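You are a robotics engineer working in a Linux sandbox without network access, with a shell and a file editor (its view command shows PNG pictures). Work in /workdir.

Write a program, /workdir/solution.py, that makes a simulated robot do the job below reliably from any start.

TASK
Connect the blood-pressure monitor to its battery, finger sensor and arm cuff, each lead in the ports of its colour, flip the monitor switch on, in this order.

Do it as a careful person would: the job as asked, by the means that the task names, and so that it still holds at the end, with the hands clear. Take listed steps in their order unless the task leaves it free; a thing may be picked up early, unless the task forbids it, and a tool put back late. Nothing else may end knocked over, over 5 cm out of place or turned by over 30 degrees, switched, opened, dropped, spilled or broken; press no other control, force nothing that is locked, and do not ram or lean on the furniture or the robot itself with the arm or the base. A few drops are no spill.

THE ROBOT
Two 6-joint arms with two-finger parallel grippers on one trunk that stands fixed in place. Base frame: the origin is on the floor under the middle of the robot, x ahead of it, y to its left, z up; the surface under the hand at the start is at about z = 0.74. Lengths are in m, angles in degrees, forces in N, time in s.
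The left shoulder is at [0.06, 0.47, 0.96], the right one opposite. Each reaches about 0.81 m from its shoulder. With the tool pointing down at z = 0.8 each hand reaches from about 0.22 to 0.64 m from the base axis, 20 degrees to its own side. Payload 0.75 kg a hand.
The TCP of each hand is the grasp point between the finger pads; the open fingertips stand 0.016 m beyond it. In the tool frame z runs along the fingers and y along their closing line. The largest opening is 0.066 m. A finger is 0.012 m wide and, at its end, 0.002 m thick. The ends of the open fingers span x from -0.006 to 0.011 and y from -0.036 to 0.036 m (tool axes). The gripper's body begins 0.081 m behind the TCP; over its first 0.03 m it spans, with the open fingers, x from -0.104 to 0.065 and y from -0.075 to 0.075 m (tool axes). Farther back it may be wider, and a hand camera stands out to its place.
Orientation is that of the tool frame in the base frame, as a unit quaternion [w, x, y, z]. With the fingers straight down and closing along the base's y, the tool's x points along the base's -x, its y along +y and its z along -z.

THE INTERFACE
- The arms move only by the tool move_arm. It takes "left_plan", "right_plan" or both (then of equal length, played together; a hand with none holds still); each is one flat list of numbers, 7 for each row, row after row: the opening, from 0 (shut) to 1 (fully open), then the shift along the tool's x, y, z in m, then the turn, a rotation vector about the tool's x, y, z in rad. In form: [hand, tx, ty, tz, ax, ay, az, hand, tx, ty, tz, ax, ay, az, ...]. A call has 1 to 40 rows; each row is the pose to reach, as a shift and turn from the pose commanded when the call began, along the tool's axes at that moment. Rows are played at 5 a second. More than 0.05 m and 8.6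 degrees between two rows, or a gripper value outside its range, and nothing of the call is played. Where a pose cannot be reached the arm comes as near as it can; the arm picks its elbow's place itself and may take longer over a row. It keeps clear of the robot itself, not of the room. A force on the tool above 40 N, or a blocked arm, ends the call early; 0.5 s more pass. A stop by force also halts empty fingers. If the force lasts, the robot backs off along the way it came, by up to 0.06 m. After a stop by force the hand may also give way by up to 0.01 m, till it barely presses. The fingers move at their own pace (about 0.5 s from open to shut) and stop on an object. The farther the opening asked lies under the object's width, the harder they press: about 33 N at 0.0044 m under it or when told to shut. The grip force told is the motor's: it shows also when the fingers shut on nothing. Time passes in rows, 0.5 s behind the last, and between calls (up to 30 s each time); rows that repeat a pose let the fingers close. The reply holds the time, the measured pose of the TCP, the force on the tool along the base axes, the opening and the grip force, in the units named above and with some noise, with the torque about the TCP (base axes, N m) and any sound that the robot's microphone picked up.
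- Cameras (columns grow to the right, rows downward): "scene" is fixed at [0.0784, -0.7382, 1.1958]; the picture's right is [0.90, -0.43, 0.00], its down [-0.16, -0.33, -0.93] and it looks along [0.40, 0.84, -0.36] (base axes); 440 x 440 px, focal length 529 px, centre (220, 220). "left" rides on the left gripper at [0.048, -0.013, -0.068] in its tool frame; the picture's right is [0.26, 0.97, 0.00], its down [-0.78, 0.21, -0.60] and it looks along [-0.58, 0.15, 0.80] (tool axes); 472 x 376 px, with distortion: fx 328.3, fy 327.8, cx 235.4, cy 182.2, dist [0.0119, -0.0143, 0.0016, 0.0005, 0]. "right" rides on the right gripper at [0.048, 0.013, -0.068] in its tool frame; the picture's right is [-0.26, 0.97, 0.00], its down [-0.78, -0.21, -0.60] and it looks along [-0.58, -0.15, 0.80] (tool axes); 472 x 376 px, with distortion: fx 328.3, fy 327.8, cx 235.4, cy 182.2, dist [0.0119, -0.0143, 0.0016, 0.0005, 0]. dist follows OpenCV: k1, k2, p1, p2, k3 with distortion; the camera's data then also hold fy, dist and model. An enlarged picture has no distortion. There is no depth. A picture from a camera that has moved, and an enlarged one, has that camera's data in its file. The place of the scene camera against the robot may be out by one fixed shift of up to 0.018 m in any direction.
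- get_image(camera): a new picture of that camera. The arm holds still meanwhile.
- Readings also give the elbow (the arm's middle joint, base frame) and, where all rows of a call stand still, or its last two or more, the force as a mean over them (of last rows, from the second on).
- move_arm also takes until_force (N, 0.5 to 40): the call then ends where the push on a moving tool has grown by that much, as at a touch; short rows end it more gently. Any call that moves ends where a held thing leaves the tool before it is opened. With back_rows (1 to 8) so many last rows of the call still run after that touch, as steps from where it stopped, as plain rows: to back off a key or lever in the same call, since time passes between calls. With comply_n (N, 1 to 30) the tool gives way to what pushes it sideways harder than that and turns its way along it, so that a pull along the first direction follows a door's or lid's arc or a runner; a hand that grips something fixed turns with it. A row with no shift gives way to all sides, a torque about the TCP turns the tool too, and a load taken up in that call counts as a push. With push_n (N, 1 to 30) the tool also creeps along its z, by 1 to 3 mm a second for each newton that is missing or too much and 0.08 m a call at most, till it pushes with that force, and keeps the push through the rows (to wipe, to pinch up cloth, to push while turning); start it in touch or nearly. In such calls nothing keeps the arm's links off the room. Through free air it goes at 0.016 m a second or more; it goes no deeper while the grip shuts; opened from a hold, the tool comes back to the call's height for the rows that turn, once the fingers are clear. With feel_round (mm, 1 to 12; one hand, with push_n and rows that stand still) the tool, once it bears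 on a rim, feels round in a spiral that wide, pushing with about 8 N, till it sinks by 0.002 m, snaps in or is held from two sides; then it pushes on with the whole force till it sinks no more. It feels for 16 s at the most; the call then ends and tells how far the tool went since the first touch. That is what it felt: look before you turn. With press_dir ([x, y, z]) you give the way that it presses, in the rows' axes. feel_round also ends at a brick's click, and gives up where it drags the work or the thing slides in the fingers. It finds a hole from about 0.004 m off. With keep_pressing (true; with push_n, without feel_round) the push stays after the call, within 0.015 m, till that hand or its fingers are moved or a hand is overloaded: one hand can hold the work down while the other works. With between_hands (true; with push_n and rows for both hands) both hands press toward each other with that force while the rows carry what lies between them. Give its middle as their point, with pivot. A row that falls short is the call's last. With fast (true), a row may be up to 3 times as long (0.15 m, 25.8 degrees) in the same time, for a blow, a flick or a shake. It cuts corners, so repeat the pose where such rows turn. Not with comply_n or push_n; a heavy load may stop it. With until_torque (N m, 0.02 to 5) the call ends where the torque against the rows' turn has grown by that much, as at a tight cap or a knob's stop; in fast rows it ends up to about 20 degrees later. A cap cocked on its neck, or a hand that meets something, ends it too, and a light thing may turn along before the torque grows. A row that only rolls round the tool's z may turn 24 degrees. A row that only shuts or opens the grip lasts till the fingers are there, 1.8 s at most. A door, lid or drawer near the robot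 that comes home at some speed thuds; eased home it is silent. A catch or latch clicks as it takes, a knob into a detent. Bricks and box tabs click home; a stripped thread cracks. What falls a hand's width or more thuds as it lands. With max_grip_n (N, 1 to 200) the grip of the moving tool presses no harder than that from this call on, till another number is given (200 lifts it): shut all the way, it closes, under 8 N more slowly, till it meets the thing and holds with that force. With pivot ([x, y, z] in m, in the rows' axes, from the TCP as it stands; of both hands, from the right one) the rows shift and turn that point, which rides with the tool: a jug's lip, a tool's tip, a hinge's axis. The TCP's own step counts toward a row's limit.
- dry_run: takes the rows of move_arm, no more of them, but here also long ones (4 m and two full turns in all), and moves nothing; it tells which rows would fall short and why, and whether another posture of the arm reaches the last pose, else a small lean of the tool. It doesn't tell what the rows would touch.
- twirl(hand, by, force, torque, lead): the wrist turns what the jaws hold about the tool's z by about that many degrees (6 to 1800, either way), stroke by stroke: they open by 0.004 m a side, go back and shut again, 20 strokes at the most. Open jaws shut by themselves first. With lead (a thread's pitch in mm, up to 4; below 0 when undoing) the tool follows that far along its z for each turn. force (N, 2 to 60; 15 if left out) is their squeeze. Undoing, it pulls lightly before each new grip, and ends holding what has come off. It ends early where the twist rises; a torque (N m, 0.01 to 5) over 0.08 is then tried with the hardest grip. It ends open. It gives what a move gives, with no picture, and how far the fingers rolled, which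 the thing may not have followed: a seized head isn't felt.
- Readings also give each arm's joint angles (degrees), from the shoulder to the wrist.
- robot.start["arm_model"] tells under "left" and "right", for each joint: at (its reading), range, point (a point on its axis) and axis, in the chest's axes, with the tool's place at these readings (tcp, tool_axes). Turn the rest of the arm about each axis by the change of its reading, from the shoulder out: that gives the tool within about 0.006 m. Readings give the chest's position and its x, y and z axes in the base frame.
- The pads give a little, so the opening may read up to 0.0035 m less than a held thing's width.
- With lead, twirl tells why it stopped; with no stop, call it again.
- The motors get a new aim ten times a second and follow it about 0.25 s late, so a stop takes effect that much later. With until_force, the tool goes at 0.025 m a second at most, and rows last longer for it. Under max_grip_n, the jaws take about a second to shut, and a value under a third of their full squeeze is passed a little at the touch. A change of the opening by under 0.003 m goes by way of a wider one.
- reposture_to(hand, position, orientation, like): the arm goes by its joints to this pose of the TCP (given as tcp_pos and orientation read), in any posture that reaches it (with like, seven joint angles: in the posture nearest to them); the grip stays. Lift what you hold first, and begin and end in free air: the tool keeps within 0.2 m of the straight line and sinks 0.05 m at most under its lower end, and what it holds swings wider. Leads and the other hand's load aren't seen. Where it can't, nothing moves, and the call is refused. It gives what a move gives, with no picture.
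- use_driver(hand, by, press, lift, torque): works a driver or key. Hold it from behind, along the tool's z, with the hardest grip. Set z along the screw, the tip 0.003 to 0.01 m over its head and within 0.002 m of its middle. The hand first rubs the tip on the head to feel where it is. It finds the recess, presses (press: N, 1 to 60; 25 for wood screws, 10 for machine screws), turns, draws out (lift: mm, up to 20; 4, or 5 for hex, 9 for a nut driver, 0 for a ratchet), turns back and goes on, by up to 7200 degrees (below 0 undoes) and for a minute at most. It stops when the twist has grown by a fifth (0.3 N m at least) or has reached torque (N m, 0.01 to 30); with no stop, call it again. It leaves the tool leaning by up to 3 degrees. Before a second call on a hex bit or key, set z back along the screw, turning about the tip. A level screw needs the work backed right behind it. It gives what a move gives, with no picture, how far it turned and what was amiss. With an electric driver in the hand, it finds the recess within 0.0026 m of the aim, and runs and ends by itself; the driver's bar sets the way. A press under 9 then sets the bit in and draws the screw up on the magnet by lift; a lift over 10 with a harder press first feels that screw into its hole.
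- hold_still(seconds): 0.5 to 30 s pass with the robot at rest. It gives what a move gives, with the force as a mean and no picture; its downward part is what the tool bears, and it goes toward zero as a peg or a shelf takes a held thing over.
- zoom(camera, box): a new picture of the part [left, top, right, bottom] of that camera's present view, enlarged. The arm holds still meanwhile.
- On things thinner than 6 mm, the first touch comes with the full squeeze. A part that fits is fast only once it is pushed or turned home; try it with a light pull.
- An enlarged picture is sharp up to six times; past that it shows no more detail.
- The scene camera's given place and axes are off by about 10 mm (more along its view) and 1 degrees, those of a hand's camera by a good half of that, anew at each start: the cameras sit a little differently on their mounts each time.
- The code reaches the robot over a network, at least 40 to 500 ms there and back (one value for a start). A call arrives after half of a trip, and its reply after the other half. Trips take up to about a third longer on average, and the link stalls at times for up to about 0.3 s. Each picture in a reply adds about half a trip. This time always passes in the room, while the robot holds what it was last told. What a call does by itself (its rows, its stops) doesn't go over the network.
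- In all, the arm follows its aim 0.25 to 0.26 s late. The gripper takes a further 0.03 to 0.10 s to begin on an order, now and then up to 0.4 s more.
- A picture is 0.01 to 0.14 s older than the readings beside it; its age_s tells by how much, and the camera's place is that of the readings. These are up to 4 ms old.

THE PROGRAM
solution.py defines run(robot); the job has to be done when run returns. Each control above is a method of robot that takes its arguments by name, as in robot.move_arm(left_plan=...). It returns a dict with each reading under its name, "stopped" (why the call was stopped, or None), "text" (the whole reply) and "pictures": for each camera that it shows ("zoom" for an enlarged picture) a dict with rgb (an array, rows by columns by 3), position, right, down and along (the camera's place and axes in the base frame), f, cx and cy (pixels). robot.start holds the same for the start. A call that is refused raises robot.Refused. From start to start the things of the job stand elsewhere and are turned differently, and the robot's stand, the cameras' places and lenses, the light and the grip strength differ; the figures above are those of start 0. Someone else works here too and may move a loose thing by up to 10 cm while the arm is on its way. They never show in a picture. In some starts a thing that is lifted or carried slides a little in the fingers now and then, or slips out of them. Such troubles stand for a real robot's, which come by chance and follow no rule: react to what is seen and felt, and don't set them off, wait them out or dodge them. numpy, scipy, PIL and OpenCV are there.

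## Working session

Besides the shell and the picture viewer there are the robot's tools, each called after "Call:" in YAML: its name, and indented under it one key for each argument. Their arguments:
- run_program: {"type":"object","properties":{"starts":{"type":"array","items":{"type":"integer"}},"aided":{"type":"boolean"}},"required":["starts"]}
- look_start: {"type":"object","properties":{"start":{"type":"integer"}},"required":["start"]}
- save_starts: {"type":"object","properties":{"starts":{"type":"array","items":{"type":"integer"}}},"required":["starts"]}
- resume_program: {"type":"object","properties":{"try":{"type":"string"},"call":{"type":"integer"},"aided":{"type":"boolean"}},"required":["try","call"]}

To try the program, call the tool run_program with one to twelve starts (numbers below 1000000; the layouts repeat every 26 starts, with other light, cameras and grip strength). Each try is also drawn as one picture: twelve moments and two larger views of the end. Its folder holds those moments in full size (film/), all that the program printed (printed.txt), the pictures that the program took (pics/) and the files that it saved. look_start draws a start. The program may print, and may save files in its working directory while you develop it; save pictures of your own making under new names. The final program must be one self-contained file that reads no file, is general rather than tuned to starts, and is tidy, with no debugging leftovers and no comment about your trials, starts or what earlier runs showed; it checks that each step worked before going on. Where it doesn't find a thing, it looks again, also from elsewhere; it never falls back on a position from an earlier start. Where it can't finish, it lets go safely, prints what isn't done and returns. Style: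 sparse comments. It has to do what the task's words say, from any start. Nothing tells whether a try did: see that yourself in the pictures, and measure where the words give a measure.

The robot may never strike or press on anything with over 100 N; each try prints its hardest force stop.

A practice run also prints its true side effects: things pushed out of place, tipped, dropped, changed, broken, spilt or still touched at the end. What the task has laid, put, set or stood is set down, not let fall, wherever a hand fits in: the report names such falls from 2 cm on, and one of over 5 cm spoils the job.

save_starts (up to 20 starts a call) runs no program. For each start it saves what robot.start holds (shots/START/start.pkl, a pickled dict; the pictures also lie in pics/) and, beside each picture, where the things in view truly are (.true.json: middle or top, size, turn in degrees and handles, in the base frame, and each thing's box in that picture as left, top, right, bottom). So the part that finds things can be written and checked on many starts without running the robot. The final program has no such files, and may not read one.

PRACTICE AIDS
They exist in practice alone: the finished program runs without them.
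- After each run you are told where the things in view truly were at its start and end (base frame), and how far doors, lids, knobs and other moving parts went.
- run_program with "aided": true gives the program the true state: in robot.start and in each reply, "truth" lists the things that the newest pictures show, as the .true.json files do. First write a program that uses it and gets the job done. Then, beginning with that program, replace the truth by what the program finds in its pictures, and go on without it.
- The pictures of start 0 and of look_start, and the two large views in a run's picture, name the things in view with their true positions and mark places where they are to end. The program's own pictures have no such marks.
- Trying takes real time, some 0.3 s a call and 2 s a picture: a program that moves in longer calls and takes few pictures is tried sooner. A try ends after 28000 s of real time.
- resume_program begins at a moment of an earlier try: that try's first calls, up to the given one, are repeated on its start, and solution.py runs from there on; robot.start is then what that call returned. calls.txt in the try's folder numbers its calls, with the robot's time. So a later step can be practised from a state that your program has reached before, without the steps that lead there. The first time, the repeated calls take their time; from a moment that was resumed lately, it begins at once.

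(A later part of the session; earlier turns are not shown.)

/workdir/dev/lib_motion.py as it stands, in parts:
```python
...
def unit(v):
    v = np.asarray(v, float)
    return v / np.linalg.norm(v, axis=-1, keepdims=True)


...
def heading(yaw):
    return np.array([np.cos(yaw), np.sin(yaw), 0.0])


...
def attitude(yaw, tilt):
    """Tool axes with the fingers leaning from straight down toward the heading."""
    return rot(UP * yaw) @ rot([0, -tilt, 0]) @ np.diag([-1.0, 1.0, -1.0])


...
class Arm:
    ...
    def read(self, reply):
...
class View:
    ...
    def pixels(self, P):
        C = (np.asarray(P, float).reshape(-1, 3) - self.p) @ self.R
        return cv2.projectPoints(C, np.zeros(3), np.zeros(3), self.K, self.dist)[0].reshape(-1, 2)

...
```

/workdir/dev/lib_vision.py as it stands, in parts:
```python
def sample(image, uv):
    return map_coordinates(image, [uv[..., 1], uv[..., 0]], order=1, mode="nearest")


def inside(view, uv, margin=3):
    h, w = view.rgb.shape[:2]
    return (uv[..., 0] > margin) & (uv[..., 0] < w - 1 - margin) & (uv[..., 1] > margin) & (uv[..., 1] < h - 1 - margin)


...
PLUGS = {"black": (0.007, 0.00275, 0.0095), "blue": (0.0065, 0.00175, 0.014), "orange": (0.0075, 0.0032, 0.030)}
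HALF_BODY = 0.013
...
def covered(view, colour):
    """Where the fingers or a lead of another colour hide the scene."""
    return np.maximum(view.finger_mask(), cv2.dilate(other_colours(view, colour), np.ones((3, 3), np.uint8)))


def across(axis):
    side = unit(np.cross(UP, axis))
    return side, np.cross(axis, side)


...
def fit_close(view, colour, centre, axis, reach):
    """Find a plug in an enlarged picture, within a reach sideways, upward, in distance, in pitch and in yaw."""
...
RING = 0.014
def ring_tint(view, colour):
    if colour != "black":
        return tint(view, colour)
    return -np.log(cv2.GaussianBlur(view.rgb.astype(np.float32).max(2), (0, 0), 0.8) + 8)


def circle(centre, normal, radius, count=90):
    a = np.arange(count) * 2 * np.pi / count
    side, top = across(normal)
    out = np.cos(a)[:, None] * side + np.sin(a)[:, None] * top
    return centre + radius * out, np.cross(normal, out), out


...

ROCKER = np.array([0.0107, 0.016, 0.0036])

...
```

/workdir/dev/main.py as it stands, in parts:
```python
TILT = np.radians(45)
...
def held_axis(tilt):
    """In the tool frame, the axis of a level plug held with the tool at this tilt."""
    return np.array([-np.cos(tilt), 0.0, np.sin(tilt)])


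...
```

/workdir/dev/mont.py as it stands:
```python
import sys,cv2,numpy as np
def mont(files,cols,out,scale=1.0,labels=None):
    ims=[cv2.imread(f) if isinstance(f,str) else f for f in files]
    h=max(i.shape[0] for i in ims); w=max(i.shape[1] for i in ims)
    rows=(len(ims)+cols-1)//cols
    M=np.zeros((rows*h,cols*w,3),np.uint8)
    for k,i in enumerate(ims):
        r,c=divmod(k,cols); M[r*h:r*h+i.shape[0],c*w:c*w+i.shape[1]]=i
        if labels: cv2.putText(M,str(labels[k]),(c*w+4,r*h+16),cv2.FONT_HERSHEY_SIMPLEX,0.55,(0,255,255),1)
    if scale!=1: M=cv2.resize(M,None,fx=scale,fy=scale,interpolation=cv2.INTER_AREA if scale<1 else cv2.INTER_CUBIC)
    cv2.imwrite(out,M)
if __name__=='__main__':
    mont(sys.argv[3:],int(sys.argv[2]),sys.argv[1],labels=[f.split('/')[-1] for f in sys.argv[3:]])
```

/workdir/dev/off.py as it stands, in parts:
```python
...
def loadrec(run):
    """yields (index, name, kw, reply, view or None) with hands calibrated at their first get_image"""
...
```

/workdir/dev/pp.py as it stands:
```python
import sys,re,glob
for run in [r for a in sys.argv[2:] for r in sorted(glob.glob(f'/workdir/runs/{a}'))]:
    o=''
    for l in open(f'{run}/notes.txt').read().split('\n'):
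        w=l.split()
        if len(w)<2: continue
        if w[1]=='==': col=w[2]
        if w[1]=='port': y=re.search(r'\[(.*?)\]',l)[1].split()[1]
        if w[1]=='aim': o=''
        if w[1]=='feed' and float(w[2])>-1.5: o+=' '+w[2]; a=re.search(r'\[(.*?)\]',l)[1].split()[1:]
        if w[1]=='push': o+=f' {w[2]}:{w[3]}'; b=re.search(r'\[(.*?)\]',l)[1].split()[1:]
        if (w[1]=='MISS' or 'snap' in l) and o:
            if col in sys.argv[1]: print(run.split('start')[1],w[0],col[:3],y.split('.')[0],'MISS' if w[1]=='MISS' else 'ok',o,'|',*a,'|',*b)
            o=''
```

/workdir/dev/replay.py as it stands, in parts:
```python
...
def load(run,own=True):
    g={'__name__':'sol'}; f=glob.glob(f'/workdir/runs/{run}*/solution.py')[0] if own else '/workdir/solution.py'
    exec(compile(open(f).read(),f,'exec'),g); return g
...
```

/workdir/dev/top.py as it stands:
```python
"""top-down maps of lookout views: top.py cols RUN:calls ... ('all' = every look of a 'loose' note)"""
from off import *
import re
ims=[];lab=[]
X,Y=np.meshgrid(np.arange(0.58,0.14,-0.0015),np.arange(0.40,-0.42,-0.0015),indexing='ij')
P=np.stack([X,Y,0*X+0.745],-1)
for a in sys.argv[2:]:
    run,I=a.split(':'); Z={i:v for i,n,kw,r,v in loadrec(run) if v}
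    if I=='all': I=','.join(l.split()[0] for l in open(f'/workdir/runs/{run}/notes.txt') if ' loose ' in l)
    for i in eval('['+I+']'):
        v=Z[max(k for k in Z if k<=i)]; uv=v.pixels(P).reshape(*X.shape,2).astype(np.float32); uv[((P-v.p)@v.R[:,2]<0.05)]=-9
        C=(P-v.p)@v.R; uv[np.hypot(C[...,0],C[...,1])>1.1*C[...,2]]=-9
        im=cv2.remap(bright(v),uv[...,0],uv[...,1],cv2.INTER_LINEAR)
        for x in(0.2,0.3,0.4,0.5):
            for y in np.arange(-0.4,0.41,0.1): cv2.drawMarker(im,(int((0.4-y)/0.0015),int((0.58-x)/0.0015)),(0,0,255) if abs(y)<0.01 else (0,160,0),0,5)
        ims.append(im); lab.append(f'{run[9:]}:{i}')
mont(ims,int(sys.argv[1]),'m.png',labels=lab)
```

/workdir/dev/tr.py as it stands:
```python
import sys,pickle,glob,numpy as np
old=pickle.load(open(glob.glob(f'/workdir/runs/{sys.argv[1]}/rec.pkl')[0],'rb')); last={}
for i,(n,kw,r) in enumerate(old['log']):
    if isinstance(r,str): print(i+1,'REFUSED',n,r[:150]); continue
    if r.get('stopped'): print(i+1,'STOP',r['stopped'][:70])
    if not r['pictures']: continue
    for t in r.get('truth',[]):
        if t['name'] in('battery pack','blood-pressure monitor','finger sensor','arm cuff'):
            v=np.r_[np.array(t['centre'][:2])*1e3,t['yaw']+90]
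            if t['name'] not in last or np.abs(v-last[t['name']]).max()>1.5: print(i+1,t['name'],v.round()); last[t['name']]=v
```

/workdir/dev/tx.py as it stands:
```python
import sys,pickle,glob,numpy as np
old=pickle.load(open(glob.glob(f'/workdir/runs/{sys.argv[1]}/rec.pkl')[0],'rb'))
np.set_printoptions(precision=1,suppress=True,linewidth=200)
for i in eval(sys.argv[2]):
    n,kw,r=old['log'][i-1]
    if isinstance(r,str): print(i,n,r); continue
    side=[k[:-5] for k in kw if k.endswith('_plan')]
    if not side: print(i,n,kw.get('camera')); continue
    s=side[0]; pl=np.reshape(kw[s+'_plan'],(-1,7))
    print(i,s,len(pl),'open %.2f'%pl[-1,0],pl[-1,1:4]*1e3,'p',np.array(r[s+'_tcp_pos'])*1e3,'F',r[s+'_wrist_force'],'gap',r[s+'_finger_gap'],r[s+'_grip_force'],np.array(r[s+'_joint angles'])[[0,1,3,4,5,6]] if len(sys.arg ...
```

View /workdir/dev/m1.png

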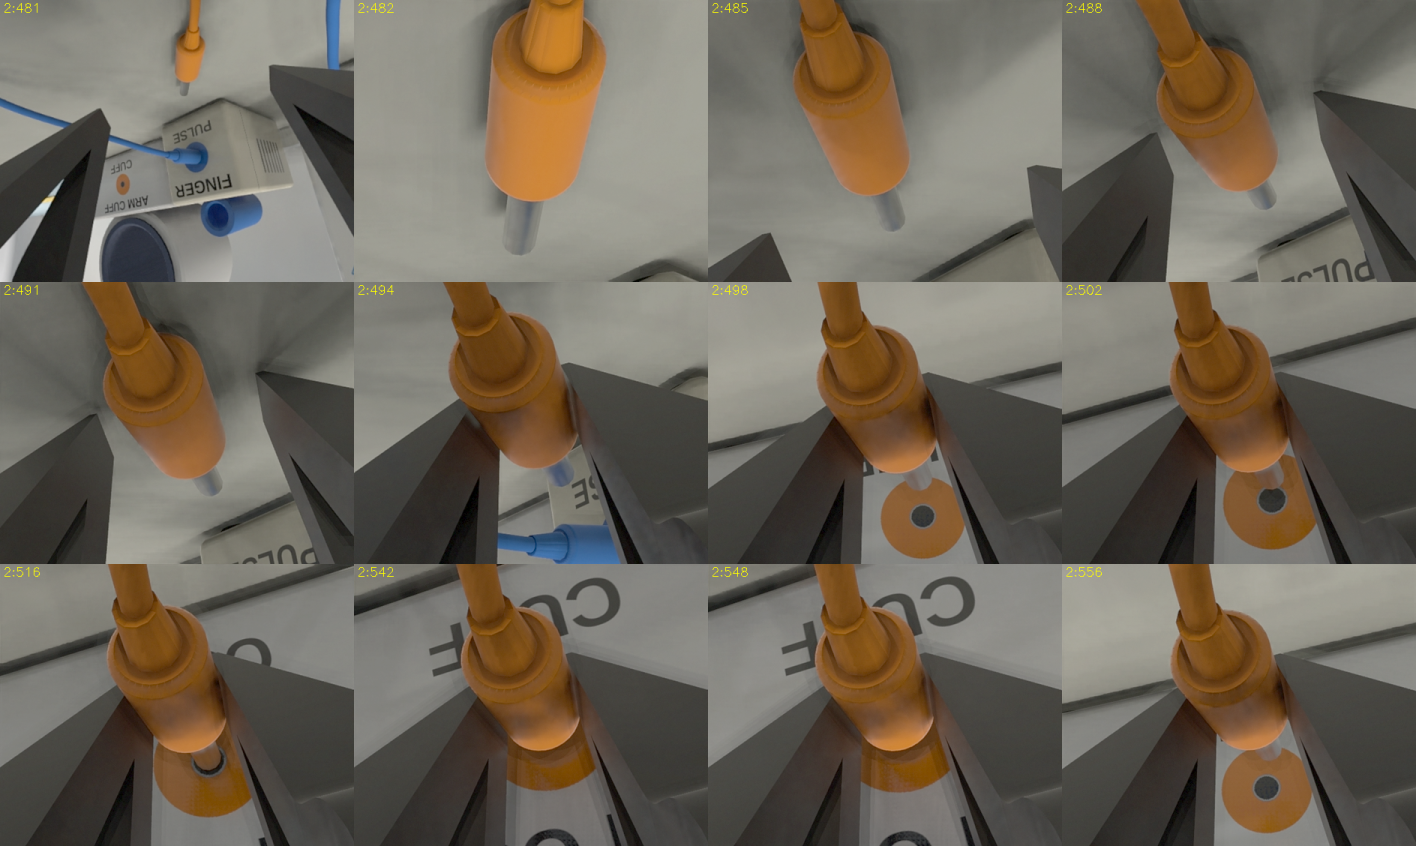

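```bash
cd /workdir/dev; cat ins.py; python3 ins.py "029_*"; python3 pp.py orange "029_*" | cut -c1-260; for s in 5 14 0 23 2 9; do echo "start $s"; python3 tr.py 029_start$s | tail -12; done
```

```text
"""per insertion attempt: true pose of plug against the port at the last look, and outcome"""
import sys,pickle,numpy as np,re,glob
HL={'black':.024,'blue':.026,'orange':.034}
DEV={'black':'battery pack','blue':'finger sensor','orange':'arm cuff'}
OFF={'black':.075,'blue':-.075,'orange':0}
for run in [r.split('/')[-1] for a in sys.argv[1:] for r in sorted(glob.glob(f'/workdir/runs/{a}'))]:
    log=pickle.load(open(f'/workdir/runs/{run}/rec.pkl','rb'))['log']
    N=open(f'/workdir/runs/{run}/notes.txt').read().split('\n'); col=None; dev={}; last=None
    T={}
    for i,(n,kw,r) in enumerate(log):
        if not isinstance(r,str) and r['pictures']:
            for t in r['truth']:
                if 'plug' not in t['name']: dev[t['name']]=t
            T[i+1]=(kw['camera'] if 'camera' in kw else None,r,dict(dev))
    for k,l in enumerate(N):
        w=l.split()
        if len(w)<2: continue
        if w[1]=='==': col=w[2]
        if w[1]=='track': last=int(w[0]); lastk=k
        if w[1]=='lying': tl=[float(w[-1])]
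        if w[1]=='held': tl.append(float(re.search(r'\] ([\d.-]+)',l)[1]))
        if (w[1]=='MISS' or 'snap' in l) and last:
            side,r,dev=T[last]; pic=list(r['pictures'].values())[0]; p=np.array(pic['position'])+.08*np.array(pic['along'])
            pl=min((t for t in r['truth'] if t['name']==col+' plug'),key=lambda t:np.linalg.norm(t['centre']-p))
            best=None
            for name,o in((DEV[col],0),('blood-pressure monitor',OFF[col])):
                d=dev[name]; y=np.radians(d['yaw']+90); a=np.array([np.cos(y),np.sin(y),0]); s=np.array([-a[1],a[0],0])
                c=np.array(d['centre'])-.065*a+o*s; c[2]=.785
                y2,t2=np.radians(pl['yaw']+90),np.radians(pl['tilt']-90)
                tip=np.array(pl['centre'])+HL[col]*np.array([np.cos(y2),np.sin(y2),np.sin(t2)])
                e=tip-c
                if best is None or np.linalg.norm(e)<best[0]: best=(np.linalg.norm(e),name[:6],e@a*1e3,e@s*1e3,e[2]*1e3,pl['yaw']-d['yaw'],pl['tilt']-90,(pl['centre'][2]-.785)*1e3)
            f=N[lastk+1].split('feed')[-1][:24]
            fmax=max([int(x.split()[2]) for x in N[lastk:k+1] if ' push ' in x] or [0])
            print(run[4:].ljust(8),'%3d'%last,side[0],col.ljust(6),'%s depth %5.1f side %4.1f up %4.1f dyaw %3d tilt %3d cz %2d'%best[1:],'| read',f.ljust(24),'MISS' if w[1]=='MISS' else 'ok  ','F',fmax,tl[0],tl[-1]); last=None
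start0   109 l black  blood- depth  -2.0 side -0.4 up  0.4 dyaw  -1 tilt   1 cz  0 | read  -1.2 [-0.   0.2  0.2] 0 ok   F 10 0.0 43.3
start0   175 l black  batter depth  -2.0 side -1.7 up -0.6 dyaw   0 tilt   1 cz -1 | read  -1.1 [ 0.3 -1.3 -0.9] 0 ok   F 10 0.0 44.3
start0   276 r blue   blood- depth   0.0 side -1.0 up -1.0 dyaw   0 tilt   0 cz -1 | read  -1.2 [-0.  -0.9 -1. ] 0 ok   F 10 0.0 44.0
start0   341 r blue   finger depth   1.0 side -0.8 up  0.0 dyaw  -1 tilt   0 cz  0 | read  -1.0 [0.2 0.7 0.1] 0.3  ok   F 12 0.0 43.7
start0   408 l orange blood- depth   0.0 side -1.0 up  1.0 dyaw   0 tilt   0 cz  1 | read  -1.0 [-0.  -0.2  0.7] 0 ok   F 16 0.0 44.3
start0   586 r orange arm cu depth   0.0 side -2.1 up  0.6 dyaw   1 tilt   1 cz  0 | read  -1.3 [-0.  -1.5  0.6] 0 ok   F 12 0.0 43.9
start14   55 l black  blood- depth  -1.2 side -0.6 up -0.6 dyaw  -1 tilt   1 cz -1 | read  -0.7 [-0.1  0.9 -0.3] 0 ok   F 12 0.0 43.8
start14  119 l black  batter depth  -2.6 side -0.7 up  0.3 dyaw   1 tilt   3 cz -1 | read  -1.2 [ 0.2 -0.8  0. ] 0 ok   F 9 0.0 43.1
start14  248 r blue   blood- depth   0.9 side -0.4 up  0.0 dyaw   0 tilt   0 cz  0 | read  -1.1 [ 0.   0.3 -1. ] 0 ok   F 11 0.0 42.2
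start14  318 r blue   finger depth   2.0 side -0.7 up  0.0 dyaw   1 tilt   0 cz  0 | read  -0.6 [-0.   0.1  0.3] 0 ok   F 14 0.0 42.3
start14  389 l orange blood- depth   0.9 side  0.1 up -1.0 dyaw   0 tilt   0 cz -1 | read  -1.2 [ 0.  -0.7 -0.6] 0 ok   F 13 0.0 43.3
start14  464 r orange arm cu depth   0.5 side -2.0 up  0.0 dyaw   0 tilt   0 cz  0 | read  -1.2 [ 0.  -0.2 -0.3] 0 ok   F 11 0.0 44.0
start2   120 l black  batter depth  -1.6 side -0.4 up  0.8 dyaw   2 tilt   2 cz  0 | read  -1.1 [ 0.1 -0.3  0.5] 0 ok   F 9 0.0 45.1
start2   178 l black  blood- depth  -1.7 side  0.2 up -0.2 dyaw  -1 tilt   2 cz -1 | read  -1.3 [-0.1  0.7 -0.3] 0 ok   F 10 0.0 44.5
start2   310 r blue   finger depth  -0.0 side  0.4 up  0.5 dyaw   0 tilt   1 cz  0 | read  -0.7 [-0.   0.1  0.1] 0 ok   F 10 0.0 43.9
start2   380 r blue   blood- depth   0.7 side  0.6 up  0.0 dyaw   0 tilt   0 cz  0 | read  -0.5 [ 0.  -0.4  0.3] 0 ok   F 10 0.0 45.1
start2   446 l orange blood- depth   1.0 side -0.7 up  2.0 dyaw   1 tilt   0 cz  2 | read  -0.1 [ 0.1 -0.   1.4] 0 ok   F 13 0.0 43.9
start2   516 r orange arm cu depth  -0.3 side -0.7 up  0.0 dyaw   0 tilt   0 cz  0 | read  -1.0 [ 0.   0.1 -0.1] 0 MISS F 15 0.0 38.2
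start2   556 r orange arm cu depth -33.6 side  4.5 up -0.4 dyaw   3 tilt  -4 cz  2 | read 556 MISS orange          MISS F 0 0.0 40.3
start23   55 l black  blood- depth  -1.7 side  0.3 up  0.4 dyaw   1 tilt   1 cz  0 | read  -1.3 [0.  0.6 0.1] 0.6  ok   F 12 0.0 44.1
start23  121 l black  batter depth  -0.3 side -0.8 up  1.4 dyaw   0 tilt   1 cz  1 | read  0.6 [-0.1  0.5  1.1] 0. ok   F 10 0.0 44.1
start23  239 r blue   blood- depth   0.6 side -0.7 up -0.5 dyaw   1 tilt   1 cz -1 | read  -0.9 [-0.  -0.4 -0.5] 0 ok   F 12 0.0 43.8
start23  310 r blue   finger depth   0.6 side -0.3 up  0.0 dyaw  -1 tilt   0 cz  0 | read  -0.5 [0.  0.2 0.1] 0.1  ok   F 13 0.0 43.7
start23  373 l orange blood- depth   2.0 side -2.0 up  2.0 dyaw  -1 tilt   0 cz  2 | read  -1.1 [-0.1 -1.3  0.8] 0 ok   F 9 0.0 45.5
start23  443 r orange arm cu depth  -0.0 side -1.9 up  1.0 dyaw  -1 tilt   0 cz  1 | read  -1.5 [ 0.  -0.4 -0. ] 0 ok   F 14 0.0 43.7
start5    56 l black  blood- depth  -0.0 side -0.4 up -0.6 dyaw  -1 tilt   1 cz -1 | read  -0.6 [ 0.   0.2 -0.2] 0 ok   F 14 0.0 43.2
start5   117 l black  batter depth  -1.2 side -0.1 up  0.4 dyaw  -1 tilt   1 cz  0 | read  -1.3 [ 0.  -0.2  0. ] 0 ok   F 9 0.0 43.7
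start5   236 r blue   blood- depth   0.0 side -1.0 up -1.0 dyaw   0 tilt   0 cz -1 | read  -0.8 [-0.  -0.5 -0.1] 0 ok   F 8 0.0 44.2
start5   324 r blue   finger depth  -0.3 side -1.0 up -0.5 dyaw   0 tilt   1 cz -1 | read  -1.3 [-0.1 -0.5 -0.1] 0 ok   F 12 0.0 43.7
start5   388 l orange blood- depth   1.0 side  0.0 up  0.0 dyaw   0 tilt   0 cz  0 | read  -1.4 [-0.   0.5 -0.1] 0 ok   F 12 0.0 44.3
start5   454 r orange arm cu depth  -0.1 side -1.5 up  0.6 dyaw   0 tilt   1 cz  0 | read  -1.3 [-0.  -1.   0.6] 0 ok   F 13 7.0 43.1
start9    58 l black  blood- depth  -0.9 side  1.0 up  0.4 dyaw  -1 tilt   1 cz  0 | read  -1.1 [-0.1  1.3 -0.3] 0 ok   F 10 0.0 43.3
start9   121 l black  batter depth  -2.0 side -0.4 up -0.2 dyaw  -1 tilt   2 cz -1 | read  -1.5 [ 0.  -0.1  0. ] 0 ok   F 8 0.0 42.6
start9   224 r blue   blood- depth  -0.4 side  0.7 up  0.0 dyaw  -1 tilt   0 cz  0 | read  -1.3 [-0.  -0.2  0.9] 0 ok   F 15 0.0 43.8
start9   296 r blue   finger depth  -1.1 side  1.9 up  1.0 dyaw   1 tilt   0 cz  1 | read  -1.0 [-0.2  1.2  0.9] 0 ok   F 12 0.0 44.2
start9   371 l orange blood- depth  -0.2 side  0.9 up  0.0 dyaw   0 tilt   0 cz  0 | read  -0.7 [-0.1  0.6 -0.4] 0 ok   F 14 0.0 42.4
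start9   442 r orange arm cu depth   0.3 side -0.6 up -1.0 dyaw  -1 tilt   0 cz -1 | read  -0.7 [-0.  -0.4 -0.2] 0 ok   F 14 7.0 40.4
0 428 ora 61 ok  -1.0 -0.7 -0.1 0.3 0.8 1.6 2.2 2.8 4.5 2:7.6 5:10.6 5:14.5 5:16.8 5:17.8 6:18.0 9:18.2 11:18.6 14:18.8 16:21.0 16:24.9 16:29.3 | -0.2 0.3 | 0.1 -0.2
0 605 ora -291 ok  -1.3 -0.4 0.7 1.6 2.3 3.1 3.5 4.7 2:6.2 5:9.3 5:12.5 5:16.2 5:17.9 5:18.4 7:19.1 9:19.7 11:20.8 12:22.9 12:25.5 12:28.4 | 0.3 0. | 0.5 -0.4
14 410 ora 75 ok  -1.2 -0.4 0.6 2.1 2.3 2.5 2.2 3.4 3.8 4.1 2:6.3 5:9.2 5:13.2 5:16.4 5:17.7 6:17.8 8:18.6 10:18.8 13:20.5 13:23.1 13:26.9 13:29.2 | -0.8 0.2 | -1.4 0.4
14 483 ora -233 ok  -1.2 -0.2 0.6 1.7 2.5 3.6 3.9 4.6 2:6.5 5:8.0 5:10.7 5:14.3 5:16.8 5:18.4 6:18.8 8:18.9 11:20.1 11:22.1 11:25.4 11:28.8 | -0.1 -0.5 | -4.8 -1.6
2 463 ora 68 ok  -0.1 0.4 0.9 1.4 2.6 3.9 4.7 2:6.6 5:9.5 5:13.8 5:17.0 5:17.9 7:18.2 9:19.0 11:19.5 13:21.4 13:25.5 13:29.6 | 0.1 0.1 | -2.1 1.5
2 553 ora -259 MISS  -1.0 0.7 1.5 1.7 1.7 3.1 3.4 3.8 4.1 2:5.8 2:7.0 5:8.1 6:9.9 6:11.0 7:11.5 9:12.6 11:15.0 11:17.5 11:18.3 12:18.8 14:20.2 15:23.0 15:27.9 15:32.0 15:37.5 5:37.3 8:38.4 5:38.6 8:38.7 10:40.1 11:42.2 | -0.1 -0.1 | -3.7 -2.
23 392 ora 65 ok  -1.1 -0.5 -0.1 0.5 0.9 1.2 2.0 2.3 2.5 3.0 3.3 2:6.1 5:9.4 5:13.9 5:17.2 5:18.2 6:18.5 9:20.6 9:23.5 9:27.5 | -0.3 -0.1 | -0.3 -1.9
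23 465 ora -271 ok  -0.5 0.3 1.8 2.6 3.0 3.4 3.8 4.0 4.2 2:6.2 5:9.0 5:12.4 5:16.0 5:18.4 5:19.0 7:19.3 9:19.8 12:21.2 12:22.6 13:23.8 14:26.2 14:29.0 | 0.9 -0.4 | 1.6 -1.6
5 407 ora 76 ok  -1.4 -0.6 0.5 1.0 1.0 1.9 2.8 3.5 4.7 2:6.7 5:9.0 5:12.4 5:15.8 5:17.3 5:17.6 8:18.0 10:18.6 12:20.3 12:23.5 12:26.9 | -0.3 0.1 | -0.5 -0.8
5 476 ora -288 ok  -1.3 -0.1 0.2 0.9 2.0 3.3 3.7 4.3 2:5.8 2:8.0 5:9.3 6:10.4 7:12.4 7:15.2 7:16.5 8:17.4 9:18.5 10:19.1 12:20.4 13:22.1 13:23.7 13:26.0 13:27.8 | 0.3 0.6 | 1.3 0.7
9 391 ora 54 ok  -0.7 0.5 1.5 1.7 2.2 3.1 4.7 2:5.1 4:7.8 5:9.7 5:11.4 5:14.4 5:17.0 5:18.7 5:19.0 8:19.5 10:20.0 12:20.2 14:22.7 14:26.5 14:29.8 | -0.4 0.4 | -1.7 0.7
9 464 ora -248 ok  -0.7 -0.1 0.6 2.0 2.2 2.5 3.5 4.4 2:5.8 3:7.6 5:8.8 6:10.7 6:13.5 6:15.8 6:17.6 6:18.2 8:18.8 10:19.6 12:19.9 14:21.7 14:24.7 14:28.0 14:31.2 | 0.2 0.2 | -1.1 -1.1
start 5
3 arm cuff [ 584. -280.    2.]
3 finger sensor [ 554. -131.   -5.]
3 battery pack [577. 277.   4.]
3 blood-pressure monitor [600.  70.   0.]
start 14
3 arm cuff [ 567. -270.   -7.]
3 battery pack [582. 292.  10.]
3 blood-pressure monitor [589.  83.   3.]
3 finger sensor [ 590. -101.   -2.]
start 0
3 arm cuff [ 593. -279.   -1.]
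3 battery pack [571. 289.  11.]
3 finger sensor [ 555. -122.  -15.]
3 blood-pressure monitor [600.  70.   0.]
461 finger sensor [ 550. -139.   12.]
start 23
3 arm cuff [ 583. -277.    1.]
3 battery pack [588. 287.   4.]
3 blood-pressure monitor [576.  73.  -2.]
3 finger sensor [ 589. -117.   -5.]
start 2
3 finger sensor [ 546. -134.   -1.]
3 battery pack [580. 280.  10.]
3 blood-pressure monitor [585.  65.   1.]
542 arm cuff [ 585. -285.   -5.]
556 arm cuff [ 552. -288.   -4.]
591 finger sensor [ 545. -131.   -7.]
595 finger sensor [ 570. -128.  -28.]
615 finger sensor [ 572. -132.  -36.]
616 STOP stopped in row 8 (right hand): the force on the tool passed its limit 
619 finger sensor [ 572. -136.  -47.]
620 STOP stopped in row 2 (right hand): the force on the tool passed its limit 
638 finger sensor [ 567. -133.  -54.]
start 9
3 finger sensor [ 527. -122.    4.]
3 arm cuff [ 575. -280.   -7.]
3 battery pack [600. 280.   0.]
3 blood-pressure monitor [583.  67.   4.]
472 arm cuff [ 577. -280.   -8.]
```

```bash
cd /workdir/dev; cat > tp.py <<'E'
"""true plug poses at picture calls: tp.py RUN colour a b"""
import sys,pickle,numpy as np
log=pickle.load(open(f'/workdir/runs/{sys.argv[1]}/rec.pkl','rb'))['log']; last=None
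for i,(n,kw,r) in enumerate(log):
    if int(sys.argv[3])<=i+1<=int(sys.argv[4]) and not isinstance(r,str) and r['pictures']:
        s=[((np.array(t['centre'])*1e3).astype(int).tolist(),int(t['yaw']+90),int(t['tilt']-90)) for t in r['truth'] if t['name']==sys.argv[2]+' plug']
        if s!=last: print(i+1,s)
        last=s
E
python3 tp.py 029_start2 orange 471 600; python3 tx.py 029_start2 "range(553,567)" | cut -c1-200; python3 top.py 3 029_start2:471,579,599; cp m.png m2.png
```

```text
471 [([516, 63, 785], 2, 0), ([411, -75, 748], -45, 0)]
494 [([516, 63, 785], 2, 0), ([409, -77, 776], -45, 0)]
498 [([516, 63, 785], 1, 0), ([423, -272, 789], -1, -1)]
500 [([516, 63, 785], 1, 0), ([436, -272, 785], -2, -1)]
502 [([516, 63, 785], 1, 0), ([451, -272, 786], -3, -1)]
507 [([516, 63, 785], 1, 0), ([461, -276, 786], -4, 0)]
511 [([516, 63, 785], 1, 0), ([466, -274, 785], -5, 0)]
516 [([516, 63, 785], 1, 0), ([469, -275, 785], -5, 0)]
542 [([516, 63, 785], 1, 0), ([509, -278, 787], -5, -2)]
544 [([516, 63, 785], 1, 0), ([508, -278, 785], -5, 0)]
548 [([516, 63, 785], 1, 0), ([509, -278, 785], -5, 0)]
556 [([516, 63, 785], 1, 0), ([420, -276, 787], -1, -4)]
570 [([516, 63, 785], 1, 0), ([503, -83, 748], -9, -9)]
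589 [([516, 63, 785], 1, 0), ([503, -82, 748], -9, -9)]
591 [([516, 63, 785], 1, 0), ([507, -77, 748], -9, -8)]
595 [([516, 63, 785], 1, 0), ([513, -60, 748], 1, -2)]
553 right 2 open 0.00 [ 3.6  4.6 -6.7] p [ 501.8 -264.4  800. ] F [0.1, 3.5, -2.6] gap 0.0132 29.4   
554 right 19 open 0.00 [ 51.    3.4 -50.2] p [ 430.7 -262.2  799.9] F [9.9, 7.0, -8.2] gap 0.0132 28.7   
555 right 3 open 0.00 [ 15.5   1.1 -14.9] p [ 410.7 -262.4  801.4] F [7.5, 6.5, -9.7] gap 0.0132 29.2   
556 zoom right
557 right 2 open 0.00 [ 1.7 -0.1 -3.5] p [ 406.9 -261.6  803.6] F [9.2, 6.5, -9.0] gap 0.0132 28.9   
558 right 4 open 0.00 [ 15.7   8.2 -48.3] p [ 364.  -254.1  832.1] F [7.8, 7.1, -8.4] gap 0.0132 29.0   
559 right 13 open 0.00 [ 24.2 189.1  14.3] p [358.5 -67.1 819.3] F [-5.4, -17.8, 3.6] gap 0.0132 29.2   
560 right 4 open 0.00 [-12.1  33.7  42.8] p [405.1 -68.9 793.8] F [-9.5, -17.9, 4.7] gap 0.0132 29.3   
561 right 3 open 0.00 [15.8  2.6 12.3] p [407.  -66.6 774.5] F [-9.4, -18.7, 6.2] gap 0.0132 28.7   
562 right 2 open 0.00 [ 7.7 -0.2  5.1] p [406.1 -64.8 768.7] F [-10.4, -20.3, 8.9] gap 0.0132 29.1   
563 right 2 open 0.00 [-7.1 -1.1 -5.7] p [406.7 -64.3 768.7] F [7.6, 16.1, -1.0] gap 0.0132 28.7   
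564 right 3 open 0.42 [0. 0. 0.] p [405.4 -65.3 768.8] F [5.5, 13.4, 0.1] gap 0.0283 0.0   
565 right 5 open 0.42 [-16.6   0.8 -60.7] p [384.9 -50.2 806.8] F [0.3, -0.8, -7.2] gap 0.0285 0.1   
566 right 14 open 0.42 [ -81.1 -235.6   32.8] p [ 280.5 -267.5  856.2] F [3.6, 5.9, -14.8] gap 0.0285 0.0   
```

View /workdir/dev/m2.png

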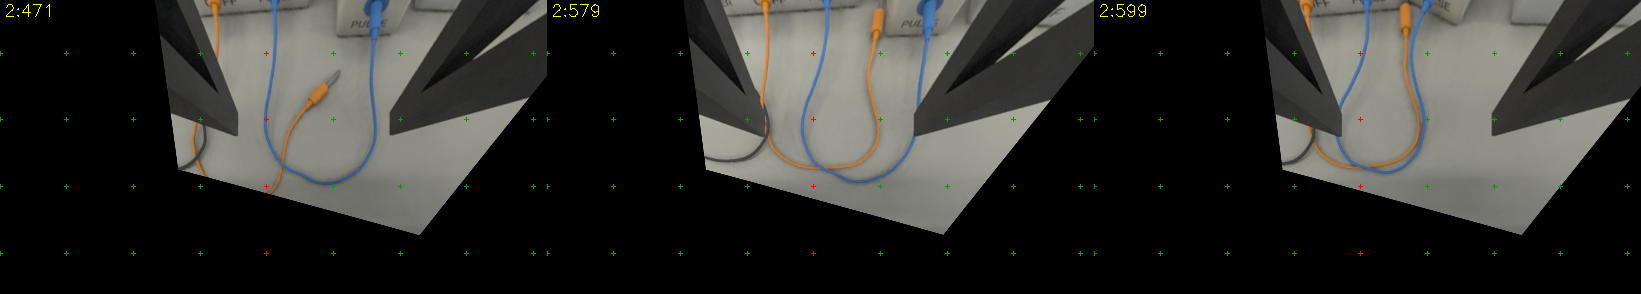

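```bash
cd /workdir/dev; cat > dr.py <<'E'
import sys,re,glob,numpy as np
num=lambda s:[float(x) for x in re.findall(r'-?\d+\.?\d*',s)]
for run in sorted(glob.glob('/workdir/runs/029_*'))+sorted(glob.glob('/workdir/runs/024_*')):
    N=open(run+'/notes.txt').read().split('\n'); T=[]
    for k,l in enumerate(N):
        w=l.split()
        if len(w)<2: continue
        if w[1]=='==': col=w[2]
        if w[1]=='port': P=num(l)[1:]; T=[]
        if w[1]=='track':
            n=N[k+1].split(); d=float(n[2]) if n[1] in('aim','feed') else -50
            if d==-50: T=[]
            T.append([d]+num(l)[1:5])
        if (w[1]=='MISS' or 'snap' in l) and len(T)>3:
            A=np.array(T); c=np.cumsum(A[:,1:4],0); a=np.array(P[3:6])/57.3; s=np.cross([0,0,1],a); s/=np.linalg.norm(s); t=np.cross(a,s)
            fs=np.polyfit(A[:,0],c@s,1); ft=np.polyfit(A[:,0],c@t,1)
            print(run[14:].ljust(12),w[0],col.ljust(6),'y %4d seen pitch %4.1f | drift side %4.1f up %4.1f | res %.2f %.2f'%(P[1],P[5],-57.3*fs[0],-57.3*ft[0],np.std(c@s-np.polyval(fs,A[:,0])),np.std(c@t-np.polyval(ft,A[:,0]))),w[1]=='MISS' and 'MISS' or ''); T=[]
E
python3 dr.py | head -50
```

```text
029_start0   126 black  y  136 seen pitch  1.4 | drift side  0.5 up  0.0 | res 0.11 0.08 
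029_start0   191 black  y  266 seen pitch  1.4 | drift side  0.7 up -0.5 | res 0.14 0.13 
029_start0   291 blue   y  -17 seen pitch -0.9 | drift side -0.0 up -0.1 | res 0.09 0.12 
029_start0   359 blue   y -118 seen pitch -0.6 | drift side -0.0 up  0.2 | res 0.04 0.08 
029_start0   428 orange y   61 seen pitch  1.0 | drift side -0.1 up  0.6 | res 0.12 0.12 
029_start0   605 orange y -291 seen pitch  0.4 | drift side  0.2 up  0.3 | res 0.10 0.09 
029_start14  72 black  y  151 seen pitch  0.4 | drift side  1.6 up -1.1 | res 0.14 0.09 
029_start14  134 black  y  276 seen pitch  0.3 | drift side  1.9 up -1.4 | res 0.11 0.08 
029_start14  265 blue   y   25 seen pitch  4.8 | drift side  6.5 up  2.2 | res 0.32 0.56 
029_start14  339 blue   y  -74 seen pitch  4.4 | drift side  7.7 up  2.5 | res 0.07 0.35 
029_start14  410 orange y   75 seen pitch -0.1 | drift side  1.4 up -0.7 | res 0.05 0.06 
029_start14  483 orange y -233 seen pitch  3.3 | drift side  7.8 up  0.7 | res 0.12 0.25 
029_start2   134 black  y  276 seen pitch -2.0 | drift side  4.9 up -2.9 | res 0.14 0.19 
029_start2   195 black  y  150 seen pitch -1.7 | drift side  4.4 up -2.4 | res 0.19 0.11 
029_start2   326 blue   y -118 seen pitch  4.3 | drift side  3.6 up  2.4 | res 0.08 0.04 
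029_start2   395 blue   y    0 seen pitch  4.7 | drift side  2.2 up  2.9 | res 0.13 0.14 
029_start2   463 orange y   68 seen pitch -2.4 | drift side  3.5 up -3.0 | res 0.20 0.27 
029_start2   553 orange y -259 seen pitch  3.2 | drift side  3.9 up  2.0 | res 0.15 0.12 MISS
029_start23  72 black  y  140 seen pitch  2.4 | drift side -1.0 up  0.7 | res 0.04 0.14 
029_start23  133 black  y  271 seen pitch  1.7 | drift side -1.3 up  0.8 | res 0.12 0.12 
029_start23  256 blue   y    3 seen pitch  2.1 | drift side -1.9 up  0.7 | res 0.15 0.13 
029_start23  328 blue   y -106 seen pitch  2.1 | drift side -1.8 up  1.4 | res 0.11 0.05 
029_start23  392 orange y   65 seen pitch  1.8 | drift side -1.5 up  0.9 | res 0.09 0.14 
029_start23  465 orange y -271 seen pitch  1.1 | drift side -1.4 up -0.1 | res 0.12 0.19 
029_start5   74 black  y  150 seen pitch  1.9 | drift side  1.4 up  1.7 | res 0.10 0.15 
029_start5   133 black  y  276 seen pitch  2.4 | drift side  0.6 up  2.0 | res 0.04 0.10 
029_start5   250 blue   y   -8 seen pitch -0.5 | drift side -1.4 up -0.6 | res 0.08 0.07 
029_start5   343 blue   y -130 seen pitch -0.4 | drift side -1.6 up -0.7 | res 0.03 0.10 
029_start5   407 orange y   76 seen pitch  1.0 | drift side  1.1 up  1.8 | res 0.14 0.10 
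029_start5   476 orange y -288 seen pitch  0.2 | drift side -1.4 up  0.2 | res 0.13 0.08 
029_start9   75 black  y  130 seen pitch -0.5 | drift side  3.6 up -2.1 | res 0.14 0.13 
029_start9   135 black  y  278 seen pitch -0.6 | drift side  3.4 up -1.4 | res 0.10 0.13 
029_start9   241 blue   y    6 seen pitch  3.9 | drift side  0.9 up  0.8 | res 0.13 0.19 
029_start9   317 blue   y -103 seen pitch  3.1 | drift side  1.9 up  1.5 | res 0.19 0.08 
029_start9   391 orange y   54 seen pitch -1.0 | drift side  2.9 up -1.7 | res 0.18 0.19 
029_start9   464 orange y -248 seen pitch  2.6 | drift side  2.1 up  1.3 | res 0.11 0.08 
024_start0   127 black  y  136 seen pitch  1.5 | drift side  0.6 up -0.4 | res 0.12 0.06 
024_start0   193 black  y  266 seen pitch  1.3 | drift side  0.3 up -0.6 | res 0.08 0.08 
024_start0   263 blue   y  -17 seen pitch -0.9 | drift side  0.5 up  0.2 | res 0.12 0.10 
024_start0   321 blue   y -118 seen pitch -0.7 | drift side -0.2 up -0.2 | res 0.09 0.13 MISS
024_start0   361 blue   y -118 seen pitch -0.7 | drift side  0.0 up -0.3 | res 0.07 0.12 
024_start0   484 orange y   62 seen pitch  1.0 | drift side  0.3 up  0.2 | res 0.14 0.13 
024_start0   555 orange y -291 seen pitch  0.5 | drift side  0.6 up  0.8 | res 0.13 0.17 
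024_start11  71 black  y  166 seen pitch -0.3 | drift side  2.6 up -1.1 | res 0.04 0.14 
024_start11  132 black  y  309 seen pitch  0.0 | drift side  2.5 up -0.3 | res 0.09 0.07 
024_start11  249 blue   y    7 seen pitch  1.0 | drift side  1.1 up  0.7 | res 0.04 0.10 
024_start11  340 blue   y -112 seen pitch  0.8 | drift side  1.0 up  0.4 | res 0.12 0.15 
024_start11  429 orange y   91 seen pitch -1.5 | drift side  2.4 up -1.1 | res 0.15 0.13 MISS
024_start11  460 orange y   91 seen pitch -1.5 | drift side  1.7 up -0.8 | res 0.09 0.05 
024_start11  526 orange y -259 seen pitch  0.7 | drift side  1.4 up  0.2 | res 0.08 0.11 
```

```bash
cd /workdir/dev; cat off.py replay.py hook.sh; cat h6.py; grep -l straighten ../runs/*/notes.txt
```

```text
import sys,pickle,glob,json,time
for f in ('lib_motion','lib_vision'): exec(open(f'/workdir/dev/{f}.py').read())
from mont import mont
np.set_printoptions(precision=2,suppress=True,linewidth=170)
def q2R(q):
    w,*v=unit(q); return rot(2*np.arctan2(np.linalg.norm(v),w)*unit(v))
def bright(v): return np.ascontiguousarray((255*(v.rgb[...,::-1]/255.)**0.6).astype(np.uint8))
def dots(im,uv,c=(0,0,255),r=1):
    for u in uv:
        if np.all(np.abs(u)<5000): cv2.circle(im,tuple(np.round(u).astype(int)),r,c,-1)
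def startview(s,side):
    st=pickle.load(open(f'/workdir/shots/{s}/start.pkl','rb'))
    p,R,gap=np.array(st[side+'_tcp_pos']),q2R(st[side+'_orientation']),st[side+'_finger_gap']
    v=View(st['pictures'][side]).moved(R.T,-R.T@p)
    m,q=fit_mount(v,gap); w=m.moved(R,p); w.hand=(p,R,gap)
    w.white=np.median(w.rgb[:100,140:330].reshape(-1,3),axis=0)
    return w,q,(m.p-v.p)*1e3
def truth(s):
    th={}
    for c in ['scene','left','right']:
        for t in json.load(open(f'/workdir/shots/{s}/pics/000_{c}.true.json'))['things']: th[(t['name'],tuple(t['centre']))]=t
    return list(th.values())
def loadlog(run):
    out=[]
    for tag,d,a in pickle.load(open(glob.glob(f'/workdir/runs/{run}*/log.pkl')[0],'rb')):
        v=View.__new__(View); v.__dict__=d; out.append((tag,v,a))
    return out
exec(open('/workdir/dev/lib_hand.py').read())
def run(robot): pass
exec(open('/workdir/dev/rec.py').read())
def loadrec(run):
    """yields (index, name, kw, reply, view or None) with hands calibrated at their first get_image"""
    old=pickle.load(open(glob.glob(f'/workdir/runs/{run}/rec.pkl')[0],'rb'))
    class R: pass
    rb=R(); rb.start=_unpack(old['start'])
    H={s:Hand(rb,s) for s in('left','right')}; done=set(); out=[]
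    for i,(n,kw,r) in enumerate(old['log']):
        if isinstance(r,str): continue
        r=_unpack(r); v=None
        if n=='move_arm':
            for s,h in H.items():
                h.read(r)
                if s+'_plan' in kw: h.opening=kw[s+'_plan'][-7]
        elif n in('get_image','zoom') and kw['camera']!='scene':
            h=H[kw['camera']]; pic=list(r['pictures'].values())[0]
            if h.side not in done:
                done.add(h.side); h.look=lambda h=h,pic=pic:h.placed(pic); h.calibrate()
            v=h.placed(pic); v.side=h.side; v.opening=h.opening
        out.append((i+1,n,kw,r,v))
    return out
"""offline replay of a run with its own solution.py; usage: g=load('012'); patch; go(g,'012')"""
import glob,sys
def load(run,own=True):
    g={'__name__':'sol'}; f=glob.glob(f'/workdir/runs/{run}*/solution.py')[0] if own else '/workdir/solution.py'
    exec(compile(open(f).read(),f,'exec'),g); return g
def go(g,run,n=10**6):
    import pickle
    g['REPLAY']=(run,min(n,len(pickle.load(open(glob.glob(f'/workdir/runs/{run}*/rec.pkl')[0],'rb'))['log'])))
    try: g['run'](None)
    except SystemExit as e: print(e)
# usage: hook.sh RUN N hookfile   (old run's own code + fresh rec.py + hook)
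cd /workdir; sed '/^# ---- dev only ----/,$d' runs/$1/solution.py > solution.py; cat dev/rec.py dev/$3 >> solution.py; echo "REPLAY=('$1',$2)" >> solution.py; python3 -m py_compile solution.py
def HOOK(n):
    job = n['Job']; hand = job.hands[1]
    hand.popped = False
    g = {}
    exec(open('/workdir/dev/lib_motion.py').read() + open('/workdir/dev/lib_vision.py').read() + open('/workdir/dev/lib_hand.py').read() + open('/workdir/dev/main.py').read(), g)
    g['note'] = lambda *a: print(*a)
    g['SWINGS'] = (0.35,)
    job.take(hand)
    plug = g['pick'](hand, 'orange', np.array([0.361, -0.064, 0.747]), heading(np.radians(-50)), 0)
    print(hand.gap)
    try: plug.look()
    except Exception as e: print(e)
    print([(t['centre'], t['yaw'], t['tilt']) for t in REC.truth if t['name'] == 'orange plug'], np.degrees(yaw_of(hand.R[:, 2])))
    plug.carry(hand.p + 0.033 * UP)
    try: plug.look()
    except Exception as e: print(e)
    print([(t['centre'], t['yaw'], t['tilt']) for t in REC.truth if t['name'] == 'orange plug'], np.degrees(yaw_of(hand.R[:, 2])))
../runs/029_start0/notes.txt
../runs/029_start14/notes.txt
../runs/029_start2/notes.txt
../runs/029_start23/notes.txt
../runs/029_start5/notes.txt
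../runs/029_start9/notes.txt
```

```bash
cd /workdir/dev; cp main.py main_v5.py; cp lib_vision.py lib_vision_v5.py
python3 - <<'E'
s=open('lib_vision.py').read()
s=s.replace('''ROCKER = np.array''','''def ring_behind(view, colour, tip, axis, most):
    """How far behind a pin's tip its port's ring stands, and how clearly it shows there."""
    image, hidden = ring_tint(view, colour), covered(view, colour)
    depths, scores = np.arange(0, most, 0.0005), []
    for depth in depths:
        within, beyond = (view.pixels(circle(tip - depth * axis, axis, RING + d, 180)[0]) for d in (-0.0006, 0.0006))
        seen = inside(view, beyond) & (sample(hidden, beyond) + sample(hidden, within) < 0.5)
        scores.append(np.tanh((sample(image, within) - sample(image, beyond)) / 0.3)[seen].sum() / (seen.sum() + 5))
    scores = gaussian_filter1d(scores, 2, mode="nearest")
    return depths[scores.argmax()], scores.max()


ROCKER = np.array''')
open('lib_vision.py','w').write(s)
E
cat > g1.py <<'E'
from off import *
exec(open('main.py').read().replace('def run(','def _r('))
def note(*a): pass
HL={'black':.024,'blue':.026,'orange':.034}; DEV={'black':'battery pack','blue':'finger sensor','orange':'arm cuff'}; OFF={'black':.075,'blue':-.075,'orange':0}
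for run in sys.argv[1:]:
    dev={}; N={}; col=None; prev=''
    for l in open(f'/workdir/runs/{run}/notes.txt'):
        w=l.split()
        if len(w)>2 and w[1]=='==': col=w[2]
        if len(w)>2 and w[1]=='held' and prev in('push','straighten'): N[int(w[0])]=(col,l)
        if len(w)>1: prev=w[1]
    for i,n,kw,r,v in loadrec(run):
        if not v: continue
        for t in r['truth']: dev[t['name']]=t
        if i not in N: continue
        col,l=N[i]; import re; x=[float(a) for a in re.findall(r'-?\d+\.?\d*',l)]
        p,R,_=v.hand; tilt=np.radians(x[4]); c=attitude(0,TILT).T@np.array(x[1:4])*1e-3; a=held_axis(tilt)
        v.load=p+np.vstack([circle(c+k*HALF_BODY*a,a,PLUGS[col][0])[0] for k in(-1,1)])@R.T
        d,s=ring_behind(v,col,p+R@(c+(HALF_BODY+PLUGS[col][2])*a),R@a,PLUGS[col][2]+0.004)
        pl=min((t for t in r['truth'] if t['name']==col+' plug'),key=lambda t:np.linalg.norm(t['centre']-p)); best=[]
        for name,o in((DEV[col],0),('blood-pressure monitor',OFF[col])):
            D=dev[name]; y=np.radians(D['yaw']+90); A=heading(y); C=np.array(D['centre'])-.065*A+o*across(A)[0]; C[2]=.785
            e=np.array(pl['centre'])+HL[col]*heading(np.radians(pl['yaw']+90))-C; best.append((np.linalg.norm(e),e@A))
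        print(run,i,col,'seen %.1f score %.2f true %.1f'%(d*1e3,s,min(best)[1]*1e3))
E
python3 g1.py 029_start0 029_start2 029_start5 029_start9 029_start14 029_start23
```

```text
029_start0 352 blue seen 6.5 score 0.88 true 8.3
029_start0 354 blue seen 8.5 score 0.88 true 9.3
029_start2 319 blue seen 5.0 score 0.88 true 7.0
029_start2 321 blue seen 7.0 score 0.88 true 8.0
029_start2 542 orange seen 24.0 score 0.88 true 22.7
029_start2 544 orange seen 21.5 score 0.88 true 22.7
029_start2 548 orange seen 22.5 score 0.88 true 23.7
029_start5 336 blue seen 4.0 score 0.89 true 7.6
029_start5 338 blue seen 8.0 score 0.88 true 7.6
029_start9 308 blue seen 6.0 score 0.87 true 5.9
029_start9 310 blue seen 6.0 score 0.86 true 5.9
029_start14 330 blue seen 7.0 score 0.88 true 9.0
029_start14 332 blue seen 7.0 score 0.87 true 9.0
029_start14 334 blue seen 8.5 score 0.87 true 8.9
029_start23 321 blue seen 6.5 score 0.87 true 8.6
029_start23 323 blue seen 6.5 score 0.87 true 8.6
```

```bash
cd /workdir/dev; cat > g2.py <<'E'
from off import *
import re
for run in sys.argv[1:]:
    N={}; col='orange'; prev=''
    for l in open(f'/workdir/runs/{run}/notes.txt'):
        w=l.split()
        if len(w)>2 and w[1]=='==': col=w[2]
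        if len(w)>2 and w[1] in('stow',): col='orange'
        if len(w)>2 and w[1]=='plug' and prev=='plugs': N[int(w[0])]=(col,l)
        if len(w)>1: prev=w[1]
    out=[]
    for i,n,kw,r,v in loadrec(run):
        if i not in N: continue
        col,l=N[i]; x=[float(a) for a in re.findall(r'-?\d+\.?\d*',l)]; p,R,_=v.hand
        c,a=p+R@np.array(x[1:4])*1e-3,unit(R@np.array(x[4:7])); t=time.time()
        c2,a2,q=fit_close(v,col,c,unit(a*[1,1,0]),(0.006,0.006,0.025,0.18,0.11))
        out.append('%d%s %.0f/%d->%.0f/%d'%(i,col[:3],57.3*a[2],x[7],57.3*a2[2],q*100))
    print(run,'; '.join(out),'t %.1f'%(time.time()-t))
E
python3 g2.py 029_start0 029_start2 029_start5 029_start9 029_start14 029_start23
```

```text
029_start0 22ora -0/66->-0/66; 51ora -0/65->-0/65; 80bla 0/64->0/64; 144bla 0/66->0/67; 207ora -0/68->-0/69; 244blu 0/69->0/69; 310blu -1/69->-1/69; 380ora -0/68->-0/68; 447ora -1/69->-1/69; 484ora -1/46->-1/46; 517ora -1/47->-1/48; 551ora -1/52->-1/52 t 0.4
029_start2 23ora -3/68->-3/67; 55ora -3/68->-3/68; 87bla -3/65->-3/64; 149bla -3/67->-3/66; 212ora -2/68->-2/68; 242ora -4/66->-4/66; 277blu 1/67->1/68; 346blu 2/66->2/67; 415ora -5/66->-5/65; 482ora -2/35->6/62; 592ora -4/68->-4/68; 612ora 2/64->2/63 t 0.4
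029_start5 25bla -0/67->-0/68; 89bla 1/66->1/67; 148ora 0/64->0/65; 175ora 0/65->1/66; 205blu -1/69->-1/69; 265blu -1/69->-1/69; 292blu -1/70->-1/70; 360ora 1/66->1/67; 423ora -2/65->-2/65 t 0.4
029_start9 28bla -2/68->-2/68; 90bla -2/70->-2/70; 150ora -2/66->-2/66; 192blu 1/68->1/69; 260blu 3/66->3/65; 337ora -9/64->-9/65; 410ora -1/35->3/64 t 0.5
029_start14 25bla -1/69->-1/69; 90bla -1/70->-1/70; 151ora 1/65->1/66; 180ora -1/67->-1/67; 213blu 1/68->1/69; 282blu 4/68->4/68; 360ora -1/70->-1/71; 429ora 2/42->4/66 t 0.5
029_start23 25bla 1/65->1/66; 87bla 0/66->0/67; 148ora 2/65->2/66; 178ora 1/64->1/65; 207blu 0/70->-0/70; 274blu 2/68->2/69; 344ora 2/66->2/66; 411ora 2/66->2/67 t 0.4
```

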